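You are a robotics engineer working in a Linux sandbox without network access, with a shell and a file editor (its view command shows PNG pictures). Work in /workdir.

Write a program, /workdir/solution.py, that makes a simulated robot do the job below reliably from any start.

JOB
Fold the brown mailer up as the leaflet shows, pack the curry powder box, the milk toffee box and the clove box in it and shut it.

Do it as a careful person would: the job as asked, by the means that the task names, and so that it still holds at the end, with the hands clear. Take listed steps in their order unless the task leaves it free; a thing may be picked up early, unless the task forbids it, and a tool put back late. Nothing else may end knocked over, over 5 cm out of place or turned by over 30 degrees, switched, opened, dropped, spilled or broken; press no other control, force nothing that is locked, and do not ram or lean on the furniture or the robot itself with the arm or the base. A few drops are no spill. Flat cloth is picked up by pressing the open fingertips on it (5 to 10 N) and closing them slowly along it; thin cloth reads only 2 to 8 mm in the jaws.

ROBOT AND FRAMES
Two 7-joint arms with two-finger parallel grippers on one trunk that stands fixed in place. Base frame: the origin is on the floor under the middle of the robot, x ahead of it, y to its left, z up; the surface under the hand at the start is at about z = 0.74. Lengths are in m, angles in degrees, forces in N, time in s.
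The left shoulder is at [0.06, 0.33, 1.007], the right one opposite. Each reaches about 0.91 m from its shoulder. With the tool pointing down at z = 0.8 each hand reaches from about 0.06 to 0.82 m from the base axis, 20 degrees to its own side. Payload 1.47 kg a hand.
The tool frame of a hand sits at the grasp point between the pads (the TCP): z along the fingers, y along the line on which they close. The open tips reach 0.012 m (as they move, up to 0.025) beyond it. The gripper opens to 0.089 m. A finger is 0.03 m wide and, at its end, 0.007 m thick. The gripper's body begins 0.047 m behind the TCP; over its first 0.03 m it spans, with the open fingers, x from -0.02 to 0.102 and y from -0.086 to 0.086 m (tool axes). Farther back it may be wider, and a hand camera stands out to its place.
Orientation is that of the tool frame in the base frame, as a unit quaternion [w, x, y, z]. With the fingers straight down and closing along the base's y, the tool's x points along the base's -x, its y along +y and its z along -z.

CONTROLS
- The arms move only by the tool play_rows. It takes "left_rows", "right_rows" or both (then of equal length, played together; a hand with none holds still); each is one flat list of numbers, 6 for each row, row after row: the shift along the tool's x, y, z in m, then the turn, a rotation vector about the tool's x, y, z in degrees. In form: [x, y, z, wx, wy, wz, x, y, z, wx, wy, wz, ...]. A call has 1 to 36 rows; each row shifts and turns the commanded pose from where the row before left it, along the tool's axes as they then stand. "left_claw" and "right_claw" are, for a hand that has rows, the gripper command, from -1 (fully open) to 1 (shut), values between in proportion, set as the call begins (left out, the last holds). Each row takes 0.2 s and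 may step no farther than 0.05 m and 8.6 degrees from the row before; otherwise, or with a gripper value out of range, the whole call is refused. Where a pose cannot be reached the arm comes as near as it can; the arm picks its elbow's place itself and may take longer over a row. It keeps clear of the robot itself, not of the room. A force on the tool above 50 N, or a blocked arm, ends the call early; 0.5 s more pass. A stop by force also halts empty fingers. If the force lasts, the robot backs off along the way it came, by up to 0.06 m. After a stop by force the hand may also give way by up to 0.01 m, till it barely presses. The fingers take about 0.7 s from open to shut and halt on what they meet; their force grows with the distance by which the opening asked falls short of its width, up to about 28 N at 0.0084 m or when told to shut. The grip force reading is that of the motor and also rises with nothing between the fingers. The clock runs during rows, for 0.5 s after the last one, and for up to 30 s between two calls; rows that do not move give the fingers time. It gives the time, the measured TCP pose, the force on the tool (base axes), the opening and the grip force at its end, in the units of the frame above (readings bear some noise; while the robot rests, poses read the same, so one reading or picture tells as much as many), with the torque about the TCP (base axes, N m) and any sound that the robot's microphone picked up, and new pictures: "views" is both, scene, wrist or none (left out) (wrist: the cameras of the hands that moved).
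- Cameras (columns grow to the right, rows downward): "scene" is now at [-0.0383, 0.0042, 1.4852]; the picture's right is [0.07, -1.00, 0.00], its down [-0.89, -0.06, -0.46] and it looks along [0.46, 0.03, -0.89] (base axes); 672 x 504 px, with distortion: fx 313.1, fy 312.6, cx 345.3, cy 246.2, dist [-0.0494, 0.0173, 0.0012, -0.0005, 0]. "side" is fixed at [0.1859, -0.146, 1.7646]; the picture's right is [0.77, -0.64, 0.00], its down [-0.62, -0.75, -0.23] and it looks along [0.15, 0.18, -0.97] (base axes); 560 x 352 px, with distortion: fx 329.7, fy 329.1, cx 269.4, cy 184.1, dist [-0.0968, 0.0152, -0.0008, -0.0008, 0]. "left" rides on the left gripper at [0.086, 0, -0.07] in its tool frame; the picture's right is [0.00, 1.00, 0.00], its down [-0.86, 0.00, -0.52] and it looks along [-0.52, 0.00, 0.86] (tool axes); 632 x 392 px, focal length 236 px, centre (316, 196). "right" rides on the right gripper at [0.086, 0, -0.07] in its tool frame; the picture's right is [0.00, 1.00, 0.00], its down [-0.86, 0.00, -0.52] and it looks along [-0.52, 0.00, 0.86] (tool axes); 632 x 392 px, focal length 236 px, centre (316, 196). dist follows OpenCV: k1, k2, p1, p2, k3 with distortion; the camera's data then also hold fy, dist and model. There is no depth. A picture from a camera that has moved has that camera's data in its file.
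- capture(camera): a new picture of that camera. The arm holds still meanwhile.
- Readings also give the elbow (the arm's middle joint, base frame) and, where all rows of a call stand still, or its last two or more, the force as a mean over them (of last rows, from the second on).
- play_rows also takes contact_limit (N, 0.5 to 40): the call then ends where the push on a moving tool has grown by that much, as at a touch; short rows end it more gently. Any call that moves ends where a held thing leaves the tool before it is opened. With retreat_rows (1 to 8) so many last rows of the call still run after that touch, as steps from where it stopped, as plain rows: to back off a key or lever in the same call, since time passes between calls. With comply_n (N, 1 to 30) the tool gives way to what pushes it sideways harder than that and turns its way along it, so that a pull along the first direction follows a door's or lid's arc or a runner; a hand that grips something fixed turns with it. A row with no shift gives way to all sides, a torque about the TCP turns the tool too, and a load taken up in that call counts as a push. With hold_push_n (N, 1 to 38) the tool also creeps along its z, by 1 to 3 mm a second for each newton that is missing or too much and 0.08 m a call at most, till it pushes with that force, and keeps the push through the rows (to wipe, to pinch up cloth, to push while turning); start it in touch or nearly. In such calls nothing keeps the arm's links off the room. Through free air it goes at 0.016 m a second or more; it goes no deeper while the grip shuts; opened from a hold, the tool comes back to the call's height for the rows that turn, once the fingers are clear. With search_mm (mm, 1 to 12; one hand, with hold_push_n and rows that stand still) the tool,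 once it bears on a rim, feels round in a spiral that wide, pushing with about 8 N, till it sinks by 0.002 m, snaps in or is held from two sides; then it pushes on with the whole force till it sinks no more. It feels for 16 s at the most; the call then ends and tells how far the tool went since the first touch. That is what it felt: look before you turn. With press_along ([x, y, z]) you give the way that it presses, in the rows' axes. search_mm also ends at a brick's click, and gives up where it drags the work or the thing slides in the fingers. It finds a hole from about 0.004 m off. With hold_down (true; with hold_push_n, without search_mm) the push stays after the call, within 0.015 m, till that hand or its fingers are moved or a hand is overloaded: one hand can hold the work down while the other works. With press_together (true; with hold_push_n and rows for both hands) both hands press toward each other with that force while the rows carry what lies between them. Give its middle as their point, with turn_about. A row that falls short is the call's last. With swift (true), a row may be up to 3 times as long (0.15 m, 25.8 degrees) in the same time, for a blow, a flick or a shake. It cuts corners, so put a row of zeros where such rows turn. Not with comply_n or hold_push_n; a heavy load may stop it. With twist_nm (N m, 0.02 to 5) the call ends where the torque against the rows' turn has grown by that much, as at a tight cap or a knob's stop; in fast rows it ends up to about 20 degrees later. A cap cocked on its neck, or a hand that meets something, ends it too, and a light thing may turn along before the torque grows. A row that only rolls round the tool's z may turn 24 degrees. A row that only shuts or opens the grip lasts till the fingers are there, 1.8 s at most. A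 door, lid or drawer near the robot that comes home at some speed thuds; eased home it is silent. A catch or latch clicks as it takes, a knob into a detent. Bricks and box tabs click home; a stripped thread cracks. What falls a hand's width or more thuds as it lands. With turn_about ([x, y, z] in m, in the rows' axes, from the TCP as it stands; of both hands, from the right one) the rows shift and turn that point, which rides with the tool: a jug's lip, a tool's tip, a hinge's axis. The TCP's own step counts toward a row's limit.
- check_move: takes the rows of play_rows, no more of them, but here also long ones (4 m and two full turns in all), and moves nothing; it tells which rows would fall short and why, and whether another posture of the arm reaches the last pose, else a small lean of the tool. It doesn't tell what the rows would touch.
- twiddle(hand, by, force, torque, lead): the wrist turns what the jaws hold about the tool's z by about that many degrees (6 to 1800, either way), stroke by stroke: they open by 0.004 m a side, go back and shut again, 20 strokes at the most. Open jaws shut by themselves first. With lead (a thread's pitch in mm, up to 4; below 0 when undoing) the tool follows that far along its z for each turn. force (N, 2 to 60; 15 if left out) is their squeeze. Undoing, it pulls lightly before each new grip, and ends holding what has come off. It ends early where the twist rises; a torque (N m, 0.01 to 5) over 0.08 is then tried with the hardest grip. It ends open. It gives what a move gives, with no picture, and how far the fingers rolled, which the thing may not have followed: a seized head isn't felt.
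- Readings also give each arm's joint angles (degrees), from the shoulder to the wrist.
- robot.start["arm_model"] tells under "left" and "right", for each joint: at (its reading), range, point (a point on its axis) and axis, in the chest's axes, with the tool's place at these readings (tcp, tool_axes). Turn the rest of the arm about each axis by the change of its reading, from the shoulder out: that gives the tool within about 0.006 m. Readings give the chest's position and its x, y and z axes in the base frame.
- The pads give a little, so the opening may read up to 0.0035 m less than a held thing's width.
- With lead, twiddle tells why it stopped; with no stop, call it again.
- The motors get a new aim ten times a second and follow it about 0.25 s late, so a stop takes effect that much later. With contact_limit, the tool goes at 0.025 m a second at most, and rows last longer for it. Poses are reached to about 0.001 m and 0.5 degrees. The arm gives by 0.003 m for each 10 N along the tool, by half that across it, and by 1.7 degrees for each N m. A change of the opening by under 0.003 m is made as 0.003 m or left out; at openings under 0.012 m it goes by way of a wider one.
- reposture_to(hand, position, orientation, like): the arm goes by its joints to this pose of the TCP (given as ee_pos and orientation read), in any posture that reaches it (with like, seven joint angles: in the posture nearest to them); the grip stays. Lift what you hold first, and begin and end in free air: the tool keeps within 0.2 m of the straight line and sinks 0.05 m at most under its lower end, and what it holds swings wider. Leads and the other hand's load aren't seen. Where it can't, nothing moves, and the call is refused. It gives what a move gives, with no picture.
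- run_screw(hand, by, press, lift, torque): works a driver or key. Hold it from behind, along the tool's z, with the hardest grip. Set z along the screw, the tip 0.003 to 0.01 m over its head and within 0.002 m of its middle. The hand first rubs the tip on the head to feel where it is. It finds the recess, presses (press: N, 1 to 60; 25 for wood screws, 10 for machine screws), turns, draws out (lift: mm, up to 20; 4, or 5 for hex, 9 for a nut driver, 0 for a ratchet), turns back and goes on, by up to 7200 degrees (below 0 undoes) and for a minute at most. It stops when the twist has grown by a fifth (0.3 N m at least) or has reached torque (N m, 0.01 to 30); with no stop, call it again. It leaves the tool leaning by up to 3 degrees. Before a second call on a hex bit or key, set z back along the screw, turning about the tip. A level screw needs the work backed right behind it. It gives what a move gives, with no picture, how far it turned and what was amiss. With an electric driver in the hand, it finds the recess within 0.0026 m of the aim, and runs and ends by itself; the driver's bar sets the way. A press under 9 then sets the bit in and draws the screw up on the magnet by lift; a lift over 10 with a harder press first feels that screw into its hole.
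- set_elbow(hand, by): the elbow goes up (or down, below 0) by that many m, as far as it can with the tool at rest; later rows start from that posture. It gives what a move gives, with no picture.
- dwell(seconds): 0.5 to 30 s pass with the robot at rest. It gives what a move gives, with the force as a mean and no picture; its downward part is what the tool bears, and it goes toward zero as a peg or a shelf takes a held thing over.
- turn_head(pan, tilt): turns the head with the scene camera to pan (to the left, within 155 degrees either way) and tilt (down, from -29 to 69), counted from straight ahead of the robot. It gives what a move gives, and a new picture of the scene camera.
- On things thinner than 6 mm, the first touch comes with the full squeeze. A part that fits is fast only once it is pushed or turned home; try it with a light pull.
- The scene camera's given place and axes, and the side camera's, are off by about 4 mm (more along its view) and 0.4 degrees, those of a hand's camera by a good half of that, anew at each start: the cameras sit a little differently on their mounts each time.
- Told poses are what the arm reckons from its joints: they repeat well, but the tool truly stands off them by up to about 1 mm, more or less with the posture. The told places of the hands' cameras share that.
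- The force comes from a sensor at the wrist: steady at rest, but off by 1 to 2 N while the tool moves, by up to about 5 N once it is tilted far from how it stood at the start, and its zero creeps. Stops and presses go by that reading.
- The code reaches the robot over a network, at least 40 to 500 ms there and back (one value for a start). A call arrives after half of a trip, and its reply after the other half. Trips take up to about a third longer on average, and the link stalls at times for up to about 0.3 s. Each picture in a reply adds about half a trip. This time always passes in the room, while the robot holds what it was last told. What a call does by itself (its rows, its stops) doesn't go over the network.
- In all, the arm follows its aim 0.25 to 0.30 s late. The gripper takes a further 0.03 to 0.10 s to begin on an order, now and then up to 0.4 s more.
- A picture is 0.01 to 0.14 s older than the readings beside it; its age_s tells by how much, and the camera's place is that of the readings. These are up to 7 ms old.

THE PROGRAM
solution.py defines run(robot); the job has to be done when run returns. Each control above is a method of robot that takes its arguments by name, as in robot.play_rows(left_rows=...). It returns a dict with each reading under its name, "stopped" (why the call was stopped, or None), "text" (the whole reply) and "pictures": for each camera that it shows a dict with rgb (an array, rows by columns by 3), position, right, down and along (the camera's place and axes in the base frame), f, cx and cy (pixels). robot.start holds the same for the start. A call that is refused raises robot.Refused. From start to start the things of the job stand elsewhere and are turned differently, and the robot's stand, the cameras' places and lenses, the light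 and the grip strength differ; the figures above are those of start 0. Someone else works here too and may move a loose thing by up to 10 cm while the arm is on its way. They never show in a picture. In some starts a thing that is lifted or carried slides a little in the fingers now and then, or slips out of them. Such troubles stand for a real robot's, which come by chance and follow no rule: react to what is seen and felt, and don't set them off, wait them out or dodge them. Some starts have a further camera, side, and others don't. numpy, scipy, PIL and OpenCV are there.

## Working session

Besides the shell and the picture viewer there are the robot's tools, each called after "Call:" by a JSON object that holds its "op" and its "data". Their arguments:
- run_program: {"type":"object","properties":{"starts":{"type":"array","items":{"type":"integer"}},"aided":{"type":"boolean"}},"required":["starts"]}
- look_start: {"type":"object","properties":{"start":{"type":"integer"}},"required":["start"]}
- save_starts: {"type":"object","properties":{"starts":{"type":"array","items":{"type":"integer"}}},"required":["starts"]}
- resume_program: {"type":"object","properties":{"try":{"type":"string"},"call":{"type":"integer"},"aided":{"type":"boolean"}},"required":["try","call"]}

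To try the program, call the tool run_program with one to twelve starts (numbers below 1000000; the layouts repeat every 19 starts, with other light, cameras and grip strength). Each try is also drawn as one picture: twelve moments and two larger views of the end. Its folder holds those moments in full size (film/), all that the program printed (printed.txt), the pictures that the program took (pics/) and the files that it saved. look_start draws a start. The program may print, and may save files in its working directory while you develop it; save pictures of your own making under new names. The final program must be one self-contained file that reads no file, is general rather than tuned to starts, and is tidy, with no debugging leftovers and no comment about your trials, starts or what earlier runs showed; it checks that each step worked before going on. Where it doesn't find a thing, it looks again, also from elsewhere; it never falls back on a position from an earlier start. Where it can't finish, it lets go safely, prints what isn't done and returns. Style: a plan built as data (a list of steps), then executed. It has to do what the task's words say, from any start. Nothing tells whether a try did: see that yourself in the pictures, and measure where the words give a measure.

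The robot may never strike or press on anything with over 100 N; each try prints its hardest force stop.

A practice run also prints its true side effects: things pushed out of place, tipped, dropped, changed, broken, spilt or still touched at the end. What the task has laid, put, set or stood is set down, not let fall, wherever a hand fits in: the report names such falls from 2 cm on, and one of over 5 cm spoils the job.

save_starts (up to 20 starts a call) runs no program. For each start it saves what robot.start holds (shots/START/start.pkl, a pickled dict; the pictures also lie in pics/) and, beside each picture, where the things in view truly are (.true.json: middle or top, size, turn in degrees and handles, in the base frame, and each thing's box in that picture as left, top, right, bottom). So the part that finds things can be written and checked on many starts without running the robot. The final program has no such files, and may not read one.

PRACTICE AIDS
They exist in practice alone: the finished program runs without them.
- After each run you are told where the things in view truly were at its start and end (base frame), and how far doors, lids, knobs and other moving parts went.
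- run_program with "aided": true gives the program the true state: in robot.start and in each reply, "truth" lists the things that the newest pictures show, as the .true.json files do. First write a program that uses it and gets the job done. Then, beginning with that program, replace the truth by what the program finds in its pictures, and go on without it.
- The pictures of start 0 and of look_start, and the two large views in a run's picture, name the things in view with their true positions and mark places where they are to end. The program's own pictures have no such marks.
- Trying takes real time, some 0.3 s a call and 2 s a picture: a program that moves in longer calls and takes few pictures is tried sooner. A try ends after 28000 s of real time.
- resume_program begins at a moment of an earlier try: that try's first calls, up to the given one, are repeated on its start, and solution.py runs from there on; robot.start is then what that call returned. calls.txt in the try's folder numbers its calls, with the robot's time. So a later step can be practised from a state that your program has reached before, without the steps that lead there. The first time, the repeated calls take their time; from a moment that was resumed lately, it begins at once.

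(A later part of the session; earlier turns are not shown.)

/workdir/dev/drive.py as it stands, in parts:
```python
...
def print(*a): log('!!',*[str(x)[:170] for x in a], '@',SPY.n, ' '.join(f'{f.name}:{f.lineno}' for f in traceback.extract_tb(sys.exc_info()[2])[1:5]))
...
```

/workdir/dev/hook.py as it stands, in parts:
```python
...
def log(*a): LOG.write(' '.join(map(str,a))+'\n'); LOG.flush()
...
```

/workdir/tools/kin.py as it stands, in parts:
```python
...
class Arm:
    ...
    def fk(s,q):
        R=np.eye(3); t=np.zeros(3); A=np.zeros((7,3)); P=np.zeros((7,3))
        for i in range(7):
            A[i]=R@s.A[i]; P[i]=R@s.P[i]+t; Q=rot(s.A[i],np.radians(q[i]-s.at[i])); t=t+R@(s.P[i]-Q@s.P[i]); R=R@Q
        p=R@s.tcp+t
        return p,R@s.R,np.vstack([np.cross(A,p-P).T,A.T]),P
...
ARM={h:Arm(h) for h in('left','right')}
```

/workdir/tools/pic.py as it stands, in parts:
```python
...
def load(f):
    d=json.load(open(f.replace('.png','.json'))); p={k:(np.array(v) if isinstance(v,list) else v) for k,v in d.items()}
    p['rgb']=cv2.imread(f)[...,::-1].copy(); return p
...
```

```bash
cd /workdir && cat > /tmp/t.py <<'E'
import sys; sys.path.insert(0,'tools')
import kin,numpy as np,pickle,glob,re
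np.set_printoptions(suppress=True,linewidth=200,precision=0)
def sv(h,q):
    J=kin.ARM[h].fk(np.array(q,float))[2].copy(); J[3:]*=.3; return 1000*np.linalg.svd(J)[1][-1]
rows=[]
for r in sorted(glob.glob('runs/05[137]_*')):
    L=open(r+'/log.txt').read().split('\n'); T=pickle.load(open(r+'/track.pkl','rb'))
    stops=[(int(l.split()[0]),'left' if '(left hand)' in l else 'right') for l in L if 'STOP' in l and 'passed its limit' in l]
    for k,t in enumerate(T):
        nxt=[u for u in T[k+1:] if u[2]==t[2] and u[1] not in('raise_front_wall','fold_ear','dwell')][:1]
        if t[1] in('pin','fold_right_wall','hold_front_wall') and (not nxt or nxt[0][0]>t[0]+1 or any(n==t[0] for n,_ in stops)):
            end=nxt[0][0] if nxt else 1e9
            rows.append((sv(t[2],t[5]),any(t[0]<=n<=end and h==t[2] for n,h in stops),r[5:],t[0],t[1],t[2],t[5]))
rows.sort(key=lambda a:a[0])
print(' '.join(f"{a[0]:.0f}{'X' if a[1] else ''}" for a in rows))
for a in rows[20:]:
    if a[1]: print(a)
E
python3 /tmp/t.py | cut -c1-1500; for s in 0 5; do grep -B7 -m1 "^!!" runs/057_start$s/log.txt | cut -c1-170; done
```

```text
11X 15 17X 18 19X 20X 23X 24 24X 27 28X 29X 29X 29X 31 31X 31 34 34 34 35 35X 35 35 35X 36X 37 38 38 39 40 42 42 43 43 44 44 44 45 46 46 47 47 47 47 48 49 49 49 50 50 51 51 53 55 56 57 57 58 58 58 59 64 64 65 66 66 72 75 75 77 77 77 79 79 81 83 84 85 87 90 90 90 91 91 92 92 93 93 98 98 98 101 103 105 106 108 108 108 108 109 110 110 111 111 112X 112 112 113 113 113 114 115 115 116 116 116 116 116 117 118 118 119X 119 120 120 120 120 120 121 121 121 122 122 122 123 123 123 123 124 124 124 125 125 125 125 125 125 126 126 127 129 130 130 130 131 131 132 132 133 133 133 134 134 135 135 135 135 135 136 136 136 137 137 137 137 137 138 138 138 138 139 139 139 139 141 141 141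 142 142 142 144 144 145 145 145 146 146
(np.float64(34.84618521570732), True, '057_start10', 350, 'fold_right_wall', 'left', array([  83.,  -12.,  -82.,  161.,  -53.,   15., -129.]))
(np.float64(35.20414120863088), True, '057_start10', 379, 'fold_right_wall', 'left', array([  84.,  -12.,  -82.,  161.,  -52.,   16., -129.]))
(np.float64(36.014058062462446), True, '057_start10', 404, 'fold_right_wall', 'left', array([  84.,  -12.,  -82.,  161.,  -52.,   16., -128.]))
(np.float64(111.79031340031565), True, '053_start14', 63, 'pin', 'left', array([ 34.,  28., -49., 132.,  62.,  67., -55.]))
(np.float64(118.55295764638389), True, '053_start14', 33, 'pin', 'left', array([ 26.,  24., -40., 133.,  58.,  63., -53.]))
109 lift_edge l[259.1 -34.6 89.4] F[1.7 -0.9 -0.8] (30)  
110 lift_edge l[242.4 -35.3 114.5] F[0.6 -0.2 -1.3] (30)  
111 lift_edge l[223.7 -35.3 136.1] F[0.7 -0.4 -1. ] (30)  
112 raise_back_wall l[89.5 -35.5 209.2] F[0.6 -0.4 -0.1] (29)  
113 raise_back_wall l[-15.1 -35.1 187.4] F[0.5 0.2 -0.1] (29)  
114 raise_back_wall l[-31.2 -36.1 178.1] F[0.2 -0.3 0. ] g0.0 (30)  
115 raise_back_wall l[46.8 -35.6 58.7] F[-9.7 4. 35.1] ERR[2 -1 12 0 0 0] J[-38 -36 80 148 48 51 -7] (30)  
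!! raise the back wall: the left hand did not get where it was sent @ 115 raise_back_wall:1065 go:452 play:578
94 lift_edge l[261.8 -35. 87.4] F[0.5 0.5 -0.7] (28)  
95 lift_edge l[245.1 -34.7 112.8] F[0.8 0.6 -0.7] (28)  
96 lift_edge l[226. -34.7 135. ] F[0.5 0.3 -0.6] (28)  
97 raise_back_wall l[89.3 -34.6 209.7] F[0.6 0.5 -0.4] (29)  
98 raise_back_wall l[-15.6 -34.1 188.1] F[0.4 0.5 0. ] (29)  
99 raise_back_wall l[-31.8 -34.1 178.7] F[0.1 0.6 0.3] g0.0 (31)  
100 raise_back_wall l[44.8 -34.4 56.9] F[-9.8 3.3 28.4] ERR[0 1 10 -1 1 0] J[42 -14 -14 158 -5 36 21] (30)  
!! raise the back wall: the left hand did not get where it was sent @ 100 raise_back_wall:1065 go:452 play:578
```

```bash
cd /workdir && for s in 0 5; do grep -A200 -m1 "^!!" runs/057_start$s/log.txt | grep ">>\|GAUGE\|^==\|PLACE" | cut -c1-150 | head -8; done; for s in 6 7 10 11 12 14 15 16 17 18; do grep "raise_back_wall l" runs/057_start$s/log.txt | sed -n 5p | cut -c1-100; done
```

```text
   >> 130 r [251.9 158.9 -16.3] err [ 1.9 -2.1 -0.3] sup 0.94 [0.4 0.5 0.1] lFE=-8 Lid=27 rFE=-8 T=1
   >> 133 r [250.2 154.  -16.3] err [ 0.3 -7.  -0.1] sup 0.66 [0.4 0.9 0.1] B=63 F=84 Lid=27 rFE=-8 T=1
   GAUGE {'back wall': 95} B=63 F=84 Lid=27 rFE=-8 T=1
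== 3 fold the right ears in n 133 t 298
   >> 138 r [251.  157.5 -16.2] err [ 1.  -3.4  0. ] sup 0.59 [0.3 0.5 0.1] B=62 F=84 Lid=27 rFE=-8 T=1
   PLACE [251.  157.5 -16.2] -> [411.   93.5   0. ] crowding [0.] [0.] depth [213.8]
   >> 147 r [410.8  94.9   0.2] err [ 1.  -2.   0.2] sup 0.89 [0.2 0.5 0.1] B=59 F=84 lFE=-8 Lid=26 rFE=-8 T=1
   >> 152 l [411.3  97.2   0.3] err [1.3 0.2 0.3] sup 0.89 [0.2 0.4 0.1] lFE=-8 Lid=26 rFE=-8 T=1
   >> 117 r [294.1 216.3 -10.9] err [ 0.1 -0.7  0.1] sup 0.86 [0.2 0.5 0.1] lFE=-7 Lid=6 rFE=-7 T=1
   >> 120 r [294.3 216.8 -10.9] err [ 0.5  0.  -0. ] sup 0.95 [0.2 0.4 0.1] B=61 F=84 Lid=6 rFE=-7 T=1
   GAUGE {'back wall': 65} B=61 F=84 Lid=6 rFE=-7 T=1
== 3 fold the right ears in n 120 t 278
   >> 121 r [294.3 216.9 -10.9] err [ 0.6  0.1 -0. ] sup 0.97 [0.2 0.4 0.1] B=61 F=84 Lid=6 rFE=-7 T=1
   PLACE [294.3 216.9 -10.9] -> [350.3 160.9 -12. ] crowding [0.] [0.] depth [154.1]
   >> 130 r [347.3 161.6 -11.8] err [ 0.6 -0.3 -0.1] sup 0.95 [0.2 0.3 0.1] B=58 F=84 lFE=-7 Lid=6 rFE=-7 T=1
   >> 133 l [347.3 162.6 -11.5] err [0.6 0.6 0.4] sup 0.98 [0.2 0.4 0.1] lFE=-7 rFE=-7 T=1
100 raise_back_wall l[45.4 -34.7 47.1] F[1.5 0.3 1.5] (30)  
101 raise_back_wall l[44.3 -35. 47.4] F[1.6 0.8 1.9] (30)  
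127 raise_back_wall l[44. -35.2 55.1] F[-12.3 2.2 29.6] ERR[-1 0 8 0 1 0] J[-55 -33 82 148 47 49 -10
111 raise_back_wall l[45.3 -34. 47.2] F[1.5 0.6 2. ] (29)  
91 raise_back_wall l[45.4 -34.9 46.6] F[2.4 0.3 1.5] (29)  
111 raise_back_wall l[45.3 -33.5 45.4] F[2.8 0.4 0.3] (29)  
115 raise_back_wall l[45.2 -35.3 45.5] F[0.9 -0.2 0.7] (30)  
113 raise_back_wall l[44.8 -35.8 46.6] F[1.5 0.6 1.7] (31)  
113 raise_back_wall l[45.8 -35.3 47.1] F[1.8 0.3 1.5] (29)  
100 raise_back_wall l[45.2 -34.9 45.6] F[1.3 1. 1. ] (29)  
```

```bash
cd /workdir && for s in 14 15; do echo "### $s"; sed -n '/^== 13/,$p' runs/057_start$s/log.txt | grep -v "^[0-9]* perch" | cut -c1-170 | head -24; done
```

```text
### 14
== 13 shut the lid n 561 t 1140
   >> 564 r [395.3 207.1  -0.4] err [ 1.1  0.2 -0.4] sup 0.97 [0.2 0.3 0.2] F=90 lW=82 lTop=86 Lid=1 rBE=90 rFE=90 rI=96 rW=85 rO=90 rTop=84 T=61
   PLACE [395.3 207.1  -0.4] -> None crowding [0.] [13.2] depth [146.5]
   >> 565 r [395.2 207.   -0.3] err [ 1.   0.1 -0.2] sup 0.97 [0.2 0.3 0.2] F=90 lW=82 lTop=86 Lid=1 rBE=90 rFE=90 rI=96 rW=85 rO=90 rTop=84 T=61
   >> 568 l [394.7 207.1  -0.1] err [0.4 0.1 0.1] sup 0.97 [0.2 0.3 0.2] lFE=90 lI=93 lW=82 lO=90 lTop=86 Lid=1 rI=96 rW=85 rO=90 rTop=84 T=61
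569 shut_lid r[124.5 -53.5 236.9] F[0.7 -0.6 -0.4] g0.0  
570 shut_lid r[94.1 7.6 123.4] F[0.6 -0.3 0.2]  
571 shut_lid r[75.1 7.5 122.4] F[0.7 -0.3 -0.1]  
572 shut_lid l[17.4 -7.2 215.9] F[1.3 -2.3 -0.7] g0.0  
573 shut_lid l[8.4 -7.6 196. ] F[1.2 -2.5 0.1]  
574 shut_lid l[1.3 -7.2 170.1] F[0.9 -2.3 0.9]  
575 shut_lid l[-27.6 -7.3 154.2] F[1.8 -1.9 1.8] r[56.7 7. 120.3] F[0.7 -0.5 -0. ]  
576 shut_lid l[-48.3 -7.8 127.4] F[0.8 -2.3 2. ] r[40.4 7.1 113.9] F[3. 0.2 1.9]  
577 shut_lid l[-57.6 -7.4 95.6] F[-0.8 -2.4 -0.5] r[29.3 7.2 104.5] F[5.3 -0.5 7.3] ERR[5 0 7 0 -1 0] J[11 48 52 89 -18 49 60]  
578 shut_lid l[-64.2 -7.6 66.9] F[-0.4 -1.9 0.1] r[20.1 7.4 86.4] F[4.4 -0.2 4.9]  
579 shut_lid l[-83.4 -7.5 70.4] F[0.9 -1.3 0.9]  
581 shut_lid r[-8. 6.4 61.9] F[0.8 -0.4 0. ]  
582 shut_lid r[-8. 7.4 3.5] F[0.6 -1.4 2.6]  
583 shut_lid r[-7.9 7.4 3.5] F[-1.5 -5.4 12.1]  
584 shut_lid r[-8.2 6.9 10.5] F[0.5 -0.5 -0.2] ERR[0 0 -7 0 0 0] J[14 53 47 97 -23 36 63]  
585 shut_lid r[-8.3 7.2 130.4] F[0.7 -0.5 0.2]  
   >> 591 l [310.7  87.1  11.9] err [  -0.2 -122.4   13.7] sup 0.00 [10 10  4] B=91 lW=82 lTop=87 Lid=14 rBE=90 rFE=90 rI=96 rW=85 rO=90 rTop=84 T=67
   >> 592 l [310.7  87.1  11.9] err [  -0.2 -122.4   13.7] sup 0.00 [10 10  4] B=91 lW=82 lTop=87 Lid=14 rBE=90 rFE=90 rI=96 rW=85 rO=90 rTop=84 T=67
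593 stand_aside l[-0.7 271.1 319.8] F[1.1 -2.8 -0.5] r[1. -270. 320.] F[0.8 -0.7 -0.3]  
### 15
== 13 shut the lid n 607 t 1384
   >> 610 r [358.9  76.6   3.7] err [ 0.9 -1.2 -0.1] sup 0.96 [0.2 0.3 0.2] F=90 lW=84 lTop=84 rBE=90 rFE=90 rI=95 rW=84 rO=90 rTop=84 T=61
   PLACE [358.9  76.6   3.7] -> None crowding [0.] [0.] depth [164.]
   >> 611 r [358.9  76.6   3.7] err [ 0.8 -1.2 -0.1] sup 0.97 [0.2 0.3 0.2] F=90 lW=84 lTop=84 rBE=90 rFE=90 rI=95 rW=84 rO=90 rTop=84 T=61
   >> 614 l [358.   76.    3.7] err [-0.  -1.6 -0.1] sup 0.94 [0.2 0.7 0.2] lFE=90 lI=95 lW=84 lO=90 lTop=84 rI=95 rW=84 rO=90 rTop=84 T=61
615 shut_lid r[125. -52.5 237.4] F[0.6 -1.4 -1.2] g0.0  
616 shut_lid r[92.5 5.9 122.5] F[0.6 -1.3 -1.2]  
617 shut_lid r[74.1 6.3 122.4] F[1.1 -1.5 -1.1]  
618 shut_lid l[16.3 -7. 217. ] F[0.8 -0.4 0.9] g0.0  
619 shut_lid l[7.3 -6.9 197.1] F[0.8 -1.2 1.5]  
620 shut_lid l[0. -6.8 170.9] F[0.3 -0. 2.5]  
621 shut_lid l[-28.9 -6.5 154.2] F[1.5 -0.5 3.4] r[55. 6.3 119.7] F[0.6 -1.3 -1.2]  
622 shut_lid l[-48.9 -7.1 128. ] F[0.2 -0.2 3.4] r[39.7 6.4 114.3] F[3.8 -1.4 2.2]  
623 shut_lid l[-59.6 -7.1 95.9] F[-1.9 -1.2 0.6] r[25.2 6.4 101.9] F[2.9 -2.5 4.8]  
624 shut_lid l[-62.8 -6.9 67. ] F[-1.5 -0.2 0.9] r[16.1 6.9 86.2] F[1.4 -1.8 4.3]  
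625 shut_lid l[-81.1 -6.8 71.1] F[0.6 -0.3 0.4]  
628 shut_lid r[-6.9 6.4 66.1] F[3.1 -1.3 4.9]  
629 shut_lid r[-6.8 6.6 65.3] F[-0.3 -4.4 11.7]  
630 shut_lid r[-6.7 6.7 65.3] F[-0.4 -4.5 12.5]  
631 shut_lid r[-8.6 5.8 73.6] F[0.8 -1.2 -1. ]  
632 shut_lid r[-8. 5.6 193.8] F[0.8 -1.4 -1.2]  
   >> 638 l [343.7  77.4   4.7] err [ 0.5 -0.7 -0.2] sup 0.95 [0.3 0.7 0.2] B=91 F=89 lTop=84 Lid=91 rBE=90 rFE=90 rI=94 rW=89 rO=90 rTop=85 T=88
   >> 640 r [344.   76.6   4.5] err [ 0.7 -1.7 -0.2] sup 0.97 [0.3 0.4 0.2] lBE=90 lFE=90 lI=95 lW=89 lO=90 lTop=84 rFE=90 rI=94 rW=89 rO=90 rTop=85
   GAUGE {'lid': 90, 'flap': 90, 'left wing': 90, 'right wing': 90} lBE=90 lFE=90 lI=95 lW=89 lO=90 lTop=84 rFE=90 rI=94 rW=89 rO=90 rTop=85
```

```bash
cd /workdir && sed -n '/^== 6/,$p' runs/057_start11/log.txt | grep -v "^[0-9]* \(perch\|pry\|lock_side\|lift_side\)" | cut -c1-150 | sed -n '2,3p;9,52p'
```

```text
   >> 290 r [398.  190.9  -0.2] err [ 1.  -1.1 -0.2] sup 0.99 [0.2 0.5 0.1] lBE=90 lFE=90 lI=95 lO=90 lTop=84 rBE=78 rFE=80
   PLACE [398.  190.9  -0.2] -> [422.  198.9   4. ] crowding [0.] [0.] depth [174.1]
296 make_room l[-9.9 93. 23.6] F[0.2 0.4 0.1] g32.3  
297 make_room l[-9.8 92.8 134.1] F[0.2 0.2 0.2]  
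   >> 300 l [421.6 198.2   3.8] err [-0.4  1.2  0.8] sup 0.95 [0.2 0.4 0.1] lBE=90 lFE=90 lI=95 lO=90 lTop=85 rBE=78 rFE=80
   >> 301 l [421.7 198.3   3.7] err [-0.3  1.3  0.7] sup 0.97 [0.2 0.3 0.1] lBE=90 lFE=90 lI=95 lO=90 lTop=85 rBE=78 rFE=80
302 grip_side_wall l[-4.5 92.5 78.3] F[0. 0.5 0.3] g30.0  
303 grip_side_wall l[-3.9 92.2 9.8] F[0.4 0.6 0.2]  
304 grasp l[-4.1 92.3 9.4] F[0.3 0.6 0.2] g9.2  
305 fold_right_wall l[-3.4 91.9 9.2] F[-3.2 3.6 18.8]  
   >> 307 r [424.1 194.2   2.9] err [ 1.8 -0.9 -0.1] sup 0.86 [0.2 0.4 0.1] B=88 F=89 lBE=90 lFE=90 lI=95 lO=90 lTop=85
325 fold_right_wall (20) r[-1.4 -73.5 64.8] F[2.1 -0.7 3.3]  
353 let_go_of_wall l[-5.7 94.6 8.3] F[1.7 -0.3 9.4]  
354 let_go_of_wall l[-5.9 94.8 8.5] F[0.2 0.3 0.5] g30.4  
355 let_go_of_wall l[-6.4 96.4 104.8] F[0.3 0.5 0.3]  
!! checking after: fold and lock the right wall: it found no way there; nothing moved @ 359 side_wall_locked:1512 look:799 perch:745 reposture:475
360 let_go l[-20.2 149.6 199.8] F[0.2 0.2 0.3] g0.0  
361 let_go l[-20.3 149.4 270.1] F[0.3 0.3 0.1]  
362 let_go l[-20.1 149.8 278. ] F[0.2 0.3 0.1]  
   >> 367 r [425.  193.8   3. ] err [ 1.7  0.2 -0.1] sup 0.97 [0.3 0.4 0.2] lFE=90 lI=93 lO=90 lTop=86 rI=97 rO=90 rTop=82
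   >> 370 r [425.5 194.    3.1] err [ 2.1  0.1 -0. ] sup 0.94 [0.2 0.3 0.2] F=89 lTop=86 rBE=90 rFE=90 rI=97 rO=90 rTop=82
   PLACE [425.5 194.    3.1] -> None crowding [0.] [0.] depth [177.6]
   >> 373 l [423.3 194.8   3.7] err [-0.   1.2  0.6] sup 0.94 [0.2 0.3 0.2] lFE=90 lI=93 lO=90 lTop=86 rI=97 rO=90 rTop=82
374 grip_side_wall l[-3.3 93. 78.8] F[0.3 0.3 0.1] g30.0  
375 grip_side_wall l[-2.8 93.1 10. ] F[0.3 0.4 0.2]  
376 grasp l[-2.7 93.1 9.9] F[0.3 0.4 0.3] g9.6  
377 fold_right_wall l[-2.4 92.9 9.9] F[-4.9 4. 18.7]  
   >> 378 r [425.2 192.8   2.8] err [1.8 0.5 0.1] sup 0.78 [0.2 0.3 0.2] B=89 F=89 lBE=90 lFE=90 lI=94 lO=90 lTop=87
396 fold_right_wall (19) r[-2.8 -73.9 63.9] F[-0.1 0.1 -0.9]  
423 let_go_of_wall l[-3. 94.7 7.4] F[0.8 1.5 8.4]  
424 let_go_of_wall l[-3.5 94.6 7.6] F[0.2 0.4 0.3] g30.4  
425 let_go_of_wall l[-4.8 95.4 104.4] F[0.2 0.4 0.2]  
   >> 432 r [427.5 191.3   2.8] err [ 1.8 -1.  -0. ] sup 0.96 [0.2 0.4 0.2] lFE=90 lI=91 lO=90 lTop=88 Lid=-3 rFE=90 rW=45 rO=90 rTop=93
   GAUGE {'right wall': 90, 'right ridge': 90, 'right lining': 90} lFE=90 lI=91 lO=90 lTop=88 Lid=-3 rFE=90 rW=45 rO=90 rTop=93
== 7 pack the curry powder box n 432 t 995
   >> 437 r [427.  192.3   2.8] err [ 1.4 -0.1 -0. ] sup 0.94 [0.2 0.3 0.2] lFE=90 lI=91 lO=90 lTop=88 Lid=-3 rFE=90 rW=45 rO=90 rTop=93
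   PLACE [427.  192.3   2.8] -> [395.  152.3   0. ] crowding [0.] [0.] depth [147.]
   >> 438 l [425.3 193.7   3.5] err [-0.3  1.3  0.6] sup 0.93 [0.2 0.3 0.2] lFE=90 lI=91 lO=90 lTop=88 Lid=-3 rFE=90 rW=45 rO=90 rTop=93
439 grip_side_wall l[-9.7 92.2 78.6] F[0.5 0.1 0.4] g30.0  
440 grip_side_wall l[-9.5 92.2 22.3] F[-0.2 0.4 0.1]  
441 grasp l[-9.4 92.1 22.1] F[0.2 0.3 0.3] g9.6  
442 make_room l[-37.3 52.9 22.1] F[0.2 0.3 0.5]  
443 make_room l[-10. 92. 23.3] F[0.2 0.6 0.3] g32.3  
444 make_room l[-10. 92.9 133.2] F[0. 0.5 0.5]  
   >> 446 l [393.8 150.6  -0. ] err [-0.2  1.6  0.8] sup 0.96 [0.2 0.3 0.2] lO=90 lTop=88 Lid=-3 rBE=90 rFE=90 rI=86 rW=45 rO=90 rTop=93
   >> 448 r [395.6 148.9  -0.8] err [ 1.6 -0.1  0. ] sup 0.95 [0.2 0.4 0.2] lFE=90 lO=90 lTop=88 Lid=-3 rFE=90 rI=86 rW=45 rO=90 rTop=93
```

```bash
cd /workdir && wc -l src/*.py dev/*.py && cat src/a_geometry.py src/c_arms.py
```

```text
   155 src/a_geometry.py
   231 src/b_vision.py
   195 src/c_arms.py
   117 src/d_table.py
   182 src/e_job.py
   372 src/f_fold.py
   224 src/g_shut.py
    68 src/h_check.py
    78 src/i_plan.py
    27 dev/chk.py
    54 dev/drive.py
    18 dev/e1.py
     7 dev/e10.py
    13 dev/e11.py
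     7 dev/e12.py
     7 dev/e13.py
    28 dev/e14.py
    27 dev/e15.py
     7 dev/e16.py
     2 dev/e17.py
    22 dev/e2.py
    17 dev/e3.py
    30 dev/e4.py
    20 dev/e5.py
    33 dev/e6.py
    30 dev/e7.py
    24 dev/e8.py
    12 dev/e9.py
   200 dev/fold.py
    52 dev/hook.py
    40 dev/lib0.py
   114 dev/lib1.py
    74 dev/shut.py
    29 dev/x1.py
     6 dev/x2.py
    22 dev/x3.py
    12 dev/x4.py
  2556 total
"""Fold a card mailer, pack three small boxes in it and shut it.

Lengths are in mm and angles in degrees. The mailer's frame lies under the middle of its floor:
u points to the lid, v to the left and z up from the table. A side is +1 (left) or -1 (right).
"""
import copy
from collections import namedtuple

import cv2
import numpy as np
from scipy import ndimage
from scipy.spatial.transform import Rotation

LEFT, RIGHT = 1, -1
SIDE_NAME = {LEFT: "left", RIGHT: "right"}


class Snag(Exception):
    """A step met something that it did not expect."""


# ---------------------------------------------------------------- geometry

def sin(angle):
    return np.sin(np.radians(angle))


def cos(angle):
    return np.cos(np.radians(angle))


def about_z(angle):
    return np.array([[cos(angle), -sin(angle), 0], [sin(angle), cos(angle), 0], [0, 0, 1]])


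def wrapped(angle, period=360):
    return (angle + period / 2) % period - period / 2


class Frame:
    """Level axes on the table."""

    def __init__(self, x, y, z, yaw):
        self.origin, self.yaw, self.axes = np.array([x, y, z], float), yaw, about_z(yaw)

    def turned(self, angle):
        return Frame(*self.origin, self.yaw + angle)

    def to_base(self, points):
        return self.origin + np.asarray(points, float) @ self.axes.T

    def from_base(self, points):
        return (np.asarray(points, float) - self.origin) @ self.axes


# A flat piece hinged on its parent at `hinge`; the outline's first axis points away from the hinge.
Panel = namedtuple("Panel", "parent hinge heading outline")


def mirrored(half):
    return half + [(a, -b) for a, b in reversed(half)]


def mailer_panels():
    panels = {
        "floor": Panel(None, (0, 0), 0, mirrored([(-56.5, 95.8), (56.5, 95.8)])),
        "front wall": Panel("floor", (-56.5, 0), 180, mirrored([(0, 92.4), (60.5, 92.4), (60.5, 10), (52, 4)])),
        "back wall": Panel("floor", (56.5, 0), 0, mirrored([(0, 92.4), (60.9, 92.4)])),
        "lid": Panel("back wall", (60.9, 0), 0, mirrored([(0, 84.4), (109.6, 84.4)])),
        "flap": Panel("lid", (109.6, 0), 0, mirrored([(0, 80), (35, 80), (45, 77), (51.5, 70), (54, 61)])),
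    }
    ear = [(0, 2.5), (52, 2.5), (52, 42), (27, 56), (0, 58)]
    wing = [(0, 2), (10, 5), (20, 10), (30, 18), (40, 30), (52, 51), (52, 84), (0, 102)]
    lining = mirrored([(0, 53), (58, 50.5), (58, 40), (60.5, 38), (60.5, 21), (58, 19)])
    for side, name in SIDE_NAME.items():
        for part, parent, sign, offset, outline in (("back ear", "back wall", side, 92.4, ear),
                                                    ("front ear", "front wall", -side, 92.4, ear),
                                                    ("wing", "lid", side, 84.4, wing)):
            panels[f"{name} {part}"] = Panel(parent, (0, sign * offset), 90 * sign,
                                             [(a, -sign * b) for a, b in outline])
        panels[f"{name} wall"] = Panel("floor", (0, side * 95.8), 90 * side, mirrored([(0, 58), (60.9, 58)]))
        panels[f"{name} ridge"] = Panel(f"{name} wall", (60.9, 0), 0, mirrored([(0, 53.5), (7, 53.5)]))
        panels[f"{name} lining"] = Panel(f"{name} ridge", (7, 0), 0, lining)
    return panels


class Body:
    """A thing of hinged panels; `state` holds its place and the angle of each fold."""

    def __init__(self, panels, thickness, z):
        self.panels, self.thickness = panels, thickness
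        self.state = dict.fromkeys(panels, 0.0) | {"x": 0.0, "y": 0.0, "z": z, "yaw": 0.0}
        rim = []
        for index, panel in enumerate(panels.values()):
            corners = np.array(panel.outline, float)
            for a, b in zip(corners, np.roll(corners, -1, 0)):
                length = np.linalg.norm(b - a)
                count = int(length / 4)
                rim += [[index, *(a + (b - a) * (k + 0.5) / count), *((b - a) / length)] for k in range(count)]
        self.rim = np.array(rim)

    def changed(self, changes):
        other = copy.copy(self)
        other.state = self.state | changes
        return other

    @property
    def place(self):
        return np.array([self.state[key] for key in ("x", "y", "yaw")])

    def moved(self, place):
        return self.changed(dict(zip(("x", "y", "yaw"), place)))

    @property
    def frame(self):
        return Frame(*(self.state[key] for key in ("x", "y", "z", "yaw")))

    def placements(self):
        """The axes and the origin of each panel's middle plane, in the base frame."""
        frame, placed = self.frame, {}
        for name, panel in self.panels.items():
            axes, origin = placed[panel.parent] if panel.parent else (
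                frame.axes, frame.to_base([0, 0, self.thickness / 2]))
            c, s = cos(self.state[name]), sin(self.state[name])
            placed[name] = (axes @ about_z(panel.heading) @ [[c, 0, -s], [0, 1, 0], [s, 0, c]],
                            origin + axes[:, :2] @ panel.hinge)
        return placed

    def corners(self):
        """The corners of both faces of each panel."""
        return {name: np.concatenate([origin + self.panels[name].outline @ axes[:, :2].T
                                      + axes[:, 2] * face * self.thickness for face in (-0.5, 0.5)])
                for name, (axes, origin) in self.placements().items()}

    def above(self, height):
        """The panels that reach higher than this."""
        return [name for name, corners in self.corners().items() if corners[:, 2].max() > self.state["z"] + height]

    def family(self, names):
        """These panels and all that hang on them."""
        members = []
        for name, panel in self.panels.items():
            if name in names or panel.parent in members:
                members.append(name)
        return members

    def rim_points(self, picks, face, ahead=0):
        """Points on the panels' edges; face is -0.5 for the underside and 0.5 for the top."""
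        axes, origins = (np.array(part) for part in zip(*self.placements().values()))
        rim = self.rim[picks]
        panel = rim[:, 0].astype(int)
        local = np.column_stack([rim[:, 1:3] + ahead * rim[:, 3:], np.ones(len(rim)) * face * self.thickness])
        return origins[panel] + np.einsum("nij,nj->ni", axes[panel], local)


# ---------------------------------------------------------------- arms

# Postures in which the arms work clear of their joints' limits, named by where the elbow is.
POSTURES = {
    LEFT: {"up": [46, -41, -44, 120, -27, 92, -170], "out": [68, -58, -49, 118, -41, 104, -155]},
    RIGHT: {"in": [-32, -30, 54, 112, 24, 86, -165], "out": [-54, 50, 122, 110, -41, 99, -108]},
}


def attitude(azimuth, lean_x, lean_y):
    """The tool's axes. A hand's pose is [x, y, z, azimuth, lean x, lean y].

    The azimuth is that of the camera's side of the hand, and the lean is the way in which the top
    of the hand is tipped from upright.
    """
    tipped = Rotation.from_rotvec([-lean_y, lean_x, 0], degrees=True).as_matrix()
    return tipped @ about_z(azimuth) @ np.diag([1.0, -1, -1])


def finger_reach(gap):
    """How far the fingertips stand out beyond the tool's centre at this opening."""
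    return np.sqrt(55 ** 2 - (gap / 2 - 9) ** 2) - 29.4


class Slipped(Snag):
    """What the hand carried has left the fingers."""


class Hand:
    def __init__(self, arms, side):
        self.arms, self.side, self.name, self.camera = arms, side, SIDE_NAME[side], Camera()
        self.aim, self.posture = np.array([0, 0, 0, -180.0 * side, 0, 0]), None
        self.resync()
        self.gap = self.opening()

    def reading(self, key):
        return self.arms.reply[f"{self.name}_{key}"]

    def opening(self):
        return 1000 * self.reading("finger_gap")

    def measured(self):
        axes = Rotation.from_quat(np.roll(self.reading("orientation"), -1)).as_matrix()
        up = -axes[:, 2]
        lean = up[:2] / max(np.hypot(*up[:2]), 1e-9) * np.degrees(np.arccos(np.clip(up[2], -1, 1)))
        level = attitude(0, *lean).T @ axes
        azimuth = self.aim[3] + wrapped(np.degrees(np.arctan2(-level[1, 0], level[0, 0])) - self.aim[3])
        return np.array([*(1000 * np.array(self.reading("ee_pos"))), azimuth, *lean])

    def resync(self):
        self.aim = self.measured()

    def tip(self, frame, at=(0, 0, 0)):
        pose = self.measured()
        return frame.from_base(pose[:3] + attitude(*pose[3:]) @ np.add(at, [0, 0, finger_reach(self.opening())]))

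    def force(self, frame):
        mean = self.arms.reply.get(f"{self.name}_mean force", self.reading("contact_force"))
        return np.array(mean) @ frame.axes

    def shifted(self, frame, *step):
        return self.aim + [*(frame.axes @ step), 0, 0, 0]

    def go(self, *poses, gap=None, **options):
        """Move through the poses, or stay; True if a touch ended the move."""
        return self.arms.play({self: poses}, {} if gap is None else {self: gap}, **options)

    def push(self, force, direction, *poses, **options):
        """Keep up a push in a direction of the base frame while moving through the poses."""
        along = attitude(*self.aim[3:]).T @ direction / np.linalg.norm(direction)
        self.go(*poses, hold_push_n=force, press_along=along.tolist(), exact=False, **options)
        self.resync()

    def bear_down(self, force, rest=8):
        self.push(force, [0, 0, -1], rest=rest, hold_down=True)

    def rise(self, height):
        self.resync()
        self.go(self.aim + [0, 0, 8, 0, 0, 0], self.aim + [0, 0, height, 0, 0, 0], step=20, exact=False)
        self.resync()

    def strayed(self):
        """Whether the arm of the upright hand has drifted out of its posture."""
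        return bool(self.posture) and np.any(
            abs(np.subtract(self.reading("joint angles"), self.posture))[[2, 4, 5]] > [60, 16, 70])

    def reposture(self, pose):
        turn = np.roll(Rotation.from_matrix(attitude(*pose[3:])).as_quat(), 1)
        self.arms.call("reposture_to", hand=self.name, position=(pose[:3] / 1000).tolist(),
                       orientation=turn.tolist(), like=self.posture)
        self.aim = pose
        self.resync()

    def release(self, gap):
        """Stop bearing down, then open the fingers."""
        load = self.reading("contact_force")[2]
        if load > 6:
            self.go(self.aim + [0, 0, 0.27 * load, 0, 0, 0], step=3, exact=False)
        self.go(gap=gap, rest=3, exact=False)
        self.resync()


class Stance:
    """Makes the poses that put the point `at` of a hand (tool axes, from between its tips) on places in a frame."""

    def __init__(self, hand, frame, azimuth, lean=(0, 0), at=(0, 0, 0), gap=0):
        self.hand, self.frame = hand, frame
        self.usual = {"azimuth": azimuth, "lean": lean, "at": at, "gap": gap}

    def __call__(self, *place, **changes):
        azimuth, lean, at, gap = (self.usual | changes).values()
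        angles = [azimuth + self.frame.yaw, *(self.frame.axes[:2, :2] @ lean)]
        centre = self.frame.to_base(place) - attitude(*angles) @ np.add(at, [0, 0, finger_reach(gap)])
        return np.array([*centre, *angles])


class Arms:
    MOST_ROWS = 36

    def __init__(self, robot):
        self.robot, self.reply, self.clicks = robot, robot.start, 0
        self.hands = {side: Hand(self, side) for side in (LEFT, RIGHT)}

    def call(self, control, **arguments):
        self.reply = getattr(self.robot, control)(**arguments)
        self.clicks += (self.reply.get("heard") or "").count("click")

    def dwell(self, seconds):
        self.call("dwell", seconds=seconds)

    @staticmethod
    def paths(goals, step, turn, rest):
        """For each hand the poses after each row, all hands passing their goals together."""
        paths = {hand: [hand.aim] for hand in goals}
        for index in range(max(map(len, goals.values()))):
            legs = {hand: (paths[hand][-1], poses[min(index, len(poses) - 1)] if len(poses) else hand.aim)
                    for hand, poses in goals.items()}
            rows = 1
            for a, b in legs.values():
                angle = np.degrees(Rotation.from_matrix(attitude(*a[3:]).T @ attitude(*b[3:])).magnitude())
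                angle = max(angle, np.linalg.norm(b[3:] - a[3:]))
                rows = max(rows, int(np.ceil(max(np.linalg.norm(b[:3] - a[:3]) / step, angle / turn) - 1e-6)))
            for hand, (a, b) in legs.items():
                paths[hand] += list(np.linspace(a, b, rows + 1)[1:])
        return {hand: path[1:] + path[-1:] * max(rest, len(path) == 1) for hand, path in paths.items()}

    def play(self, goals, gaps=None, step=40, turn=8, rest=0, touch=None, guard=None, carrying=False,
             exact=True, **options):
        """Move the hands through their goals in rows of at most step and turn, then rest for some rows.

        The move ends at a push of `touch` newtons and gives True; a push of `guard` newtons is a snag.
        """
        for hand, poses in goals.items():
            unloaded = np.linalg.norm(hand.reading("contact_force")) < 3.5
            if len(poses) and unloaded and np.linalg.norm((hand.measured() - hand.aim)[:3]) > 1.8:
                hand.resync()
        paths = self.paths(goals, step, turn, rest)
        if touch or guard:
            options["contact_limit"] = touch or guard
        for hand, gap in (gaps or {}).items():
            hand.gap = gap
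            options[f"{hand.name}_claw"] = float(np.interp(gap, [0, 17.5, 44.5, 88.9], [1, 0.6, 0, -1]))
        first, done, restarts = next(iter(paths)), 0, 0
        while done < len(paths[first]):
            for hand, path in paths.items():
                rows = []
                for pose in path[done:done + self.MOST_ROWS]:
                    axes = attitude(*hand.aim[3:])
                    rows += (axes.T @ (pose - hand.aim)[:3] / 1000).tolist()
                    rows += Rotation.from_matrix(axes.T @ attitude(*pose[3:])).as_rotvec(degrees=True).tolist()
                    hand.aim = pose
                options[f"{hand.name}_rows"] = rows
            self.call("play_rows", **options)
            stopped = self.reply["stopped"]
            if not stopped:
                done += self.MOST_ROWS
                continue
            for hand in paths:
                hand.resync()
            if touch and "as much as" in stopped:
                return True
            if "held thing" not in stopped or restarts == 4:
                raise Snag(stopped)
            if carrying:
                raise Slipped(stopped)
            restarts += 1
            done += int(np.argmin(np.linalg.norm(paths[first][done:done + self.MOST_ROWS] - first.aim, axis=1)))
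        for hand in paths:
            miss = hand.measured() - hand.aim
            if exact and (np.linalg.norm(miss[:3]) > 10 or np.linalg.norm(miss[3:]) > 6):
                hand.resync()
                raise Snag(f"the {hand.name} hand did not get where it was sent")
        return False
```

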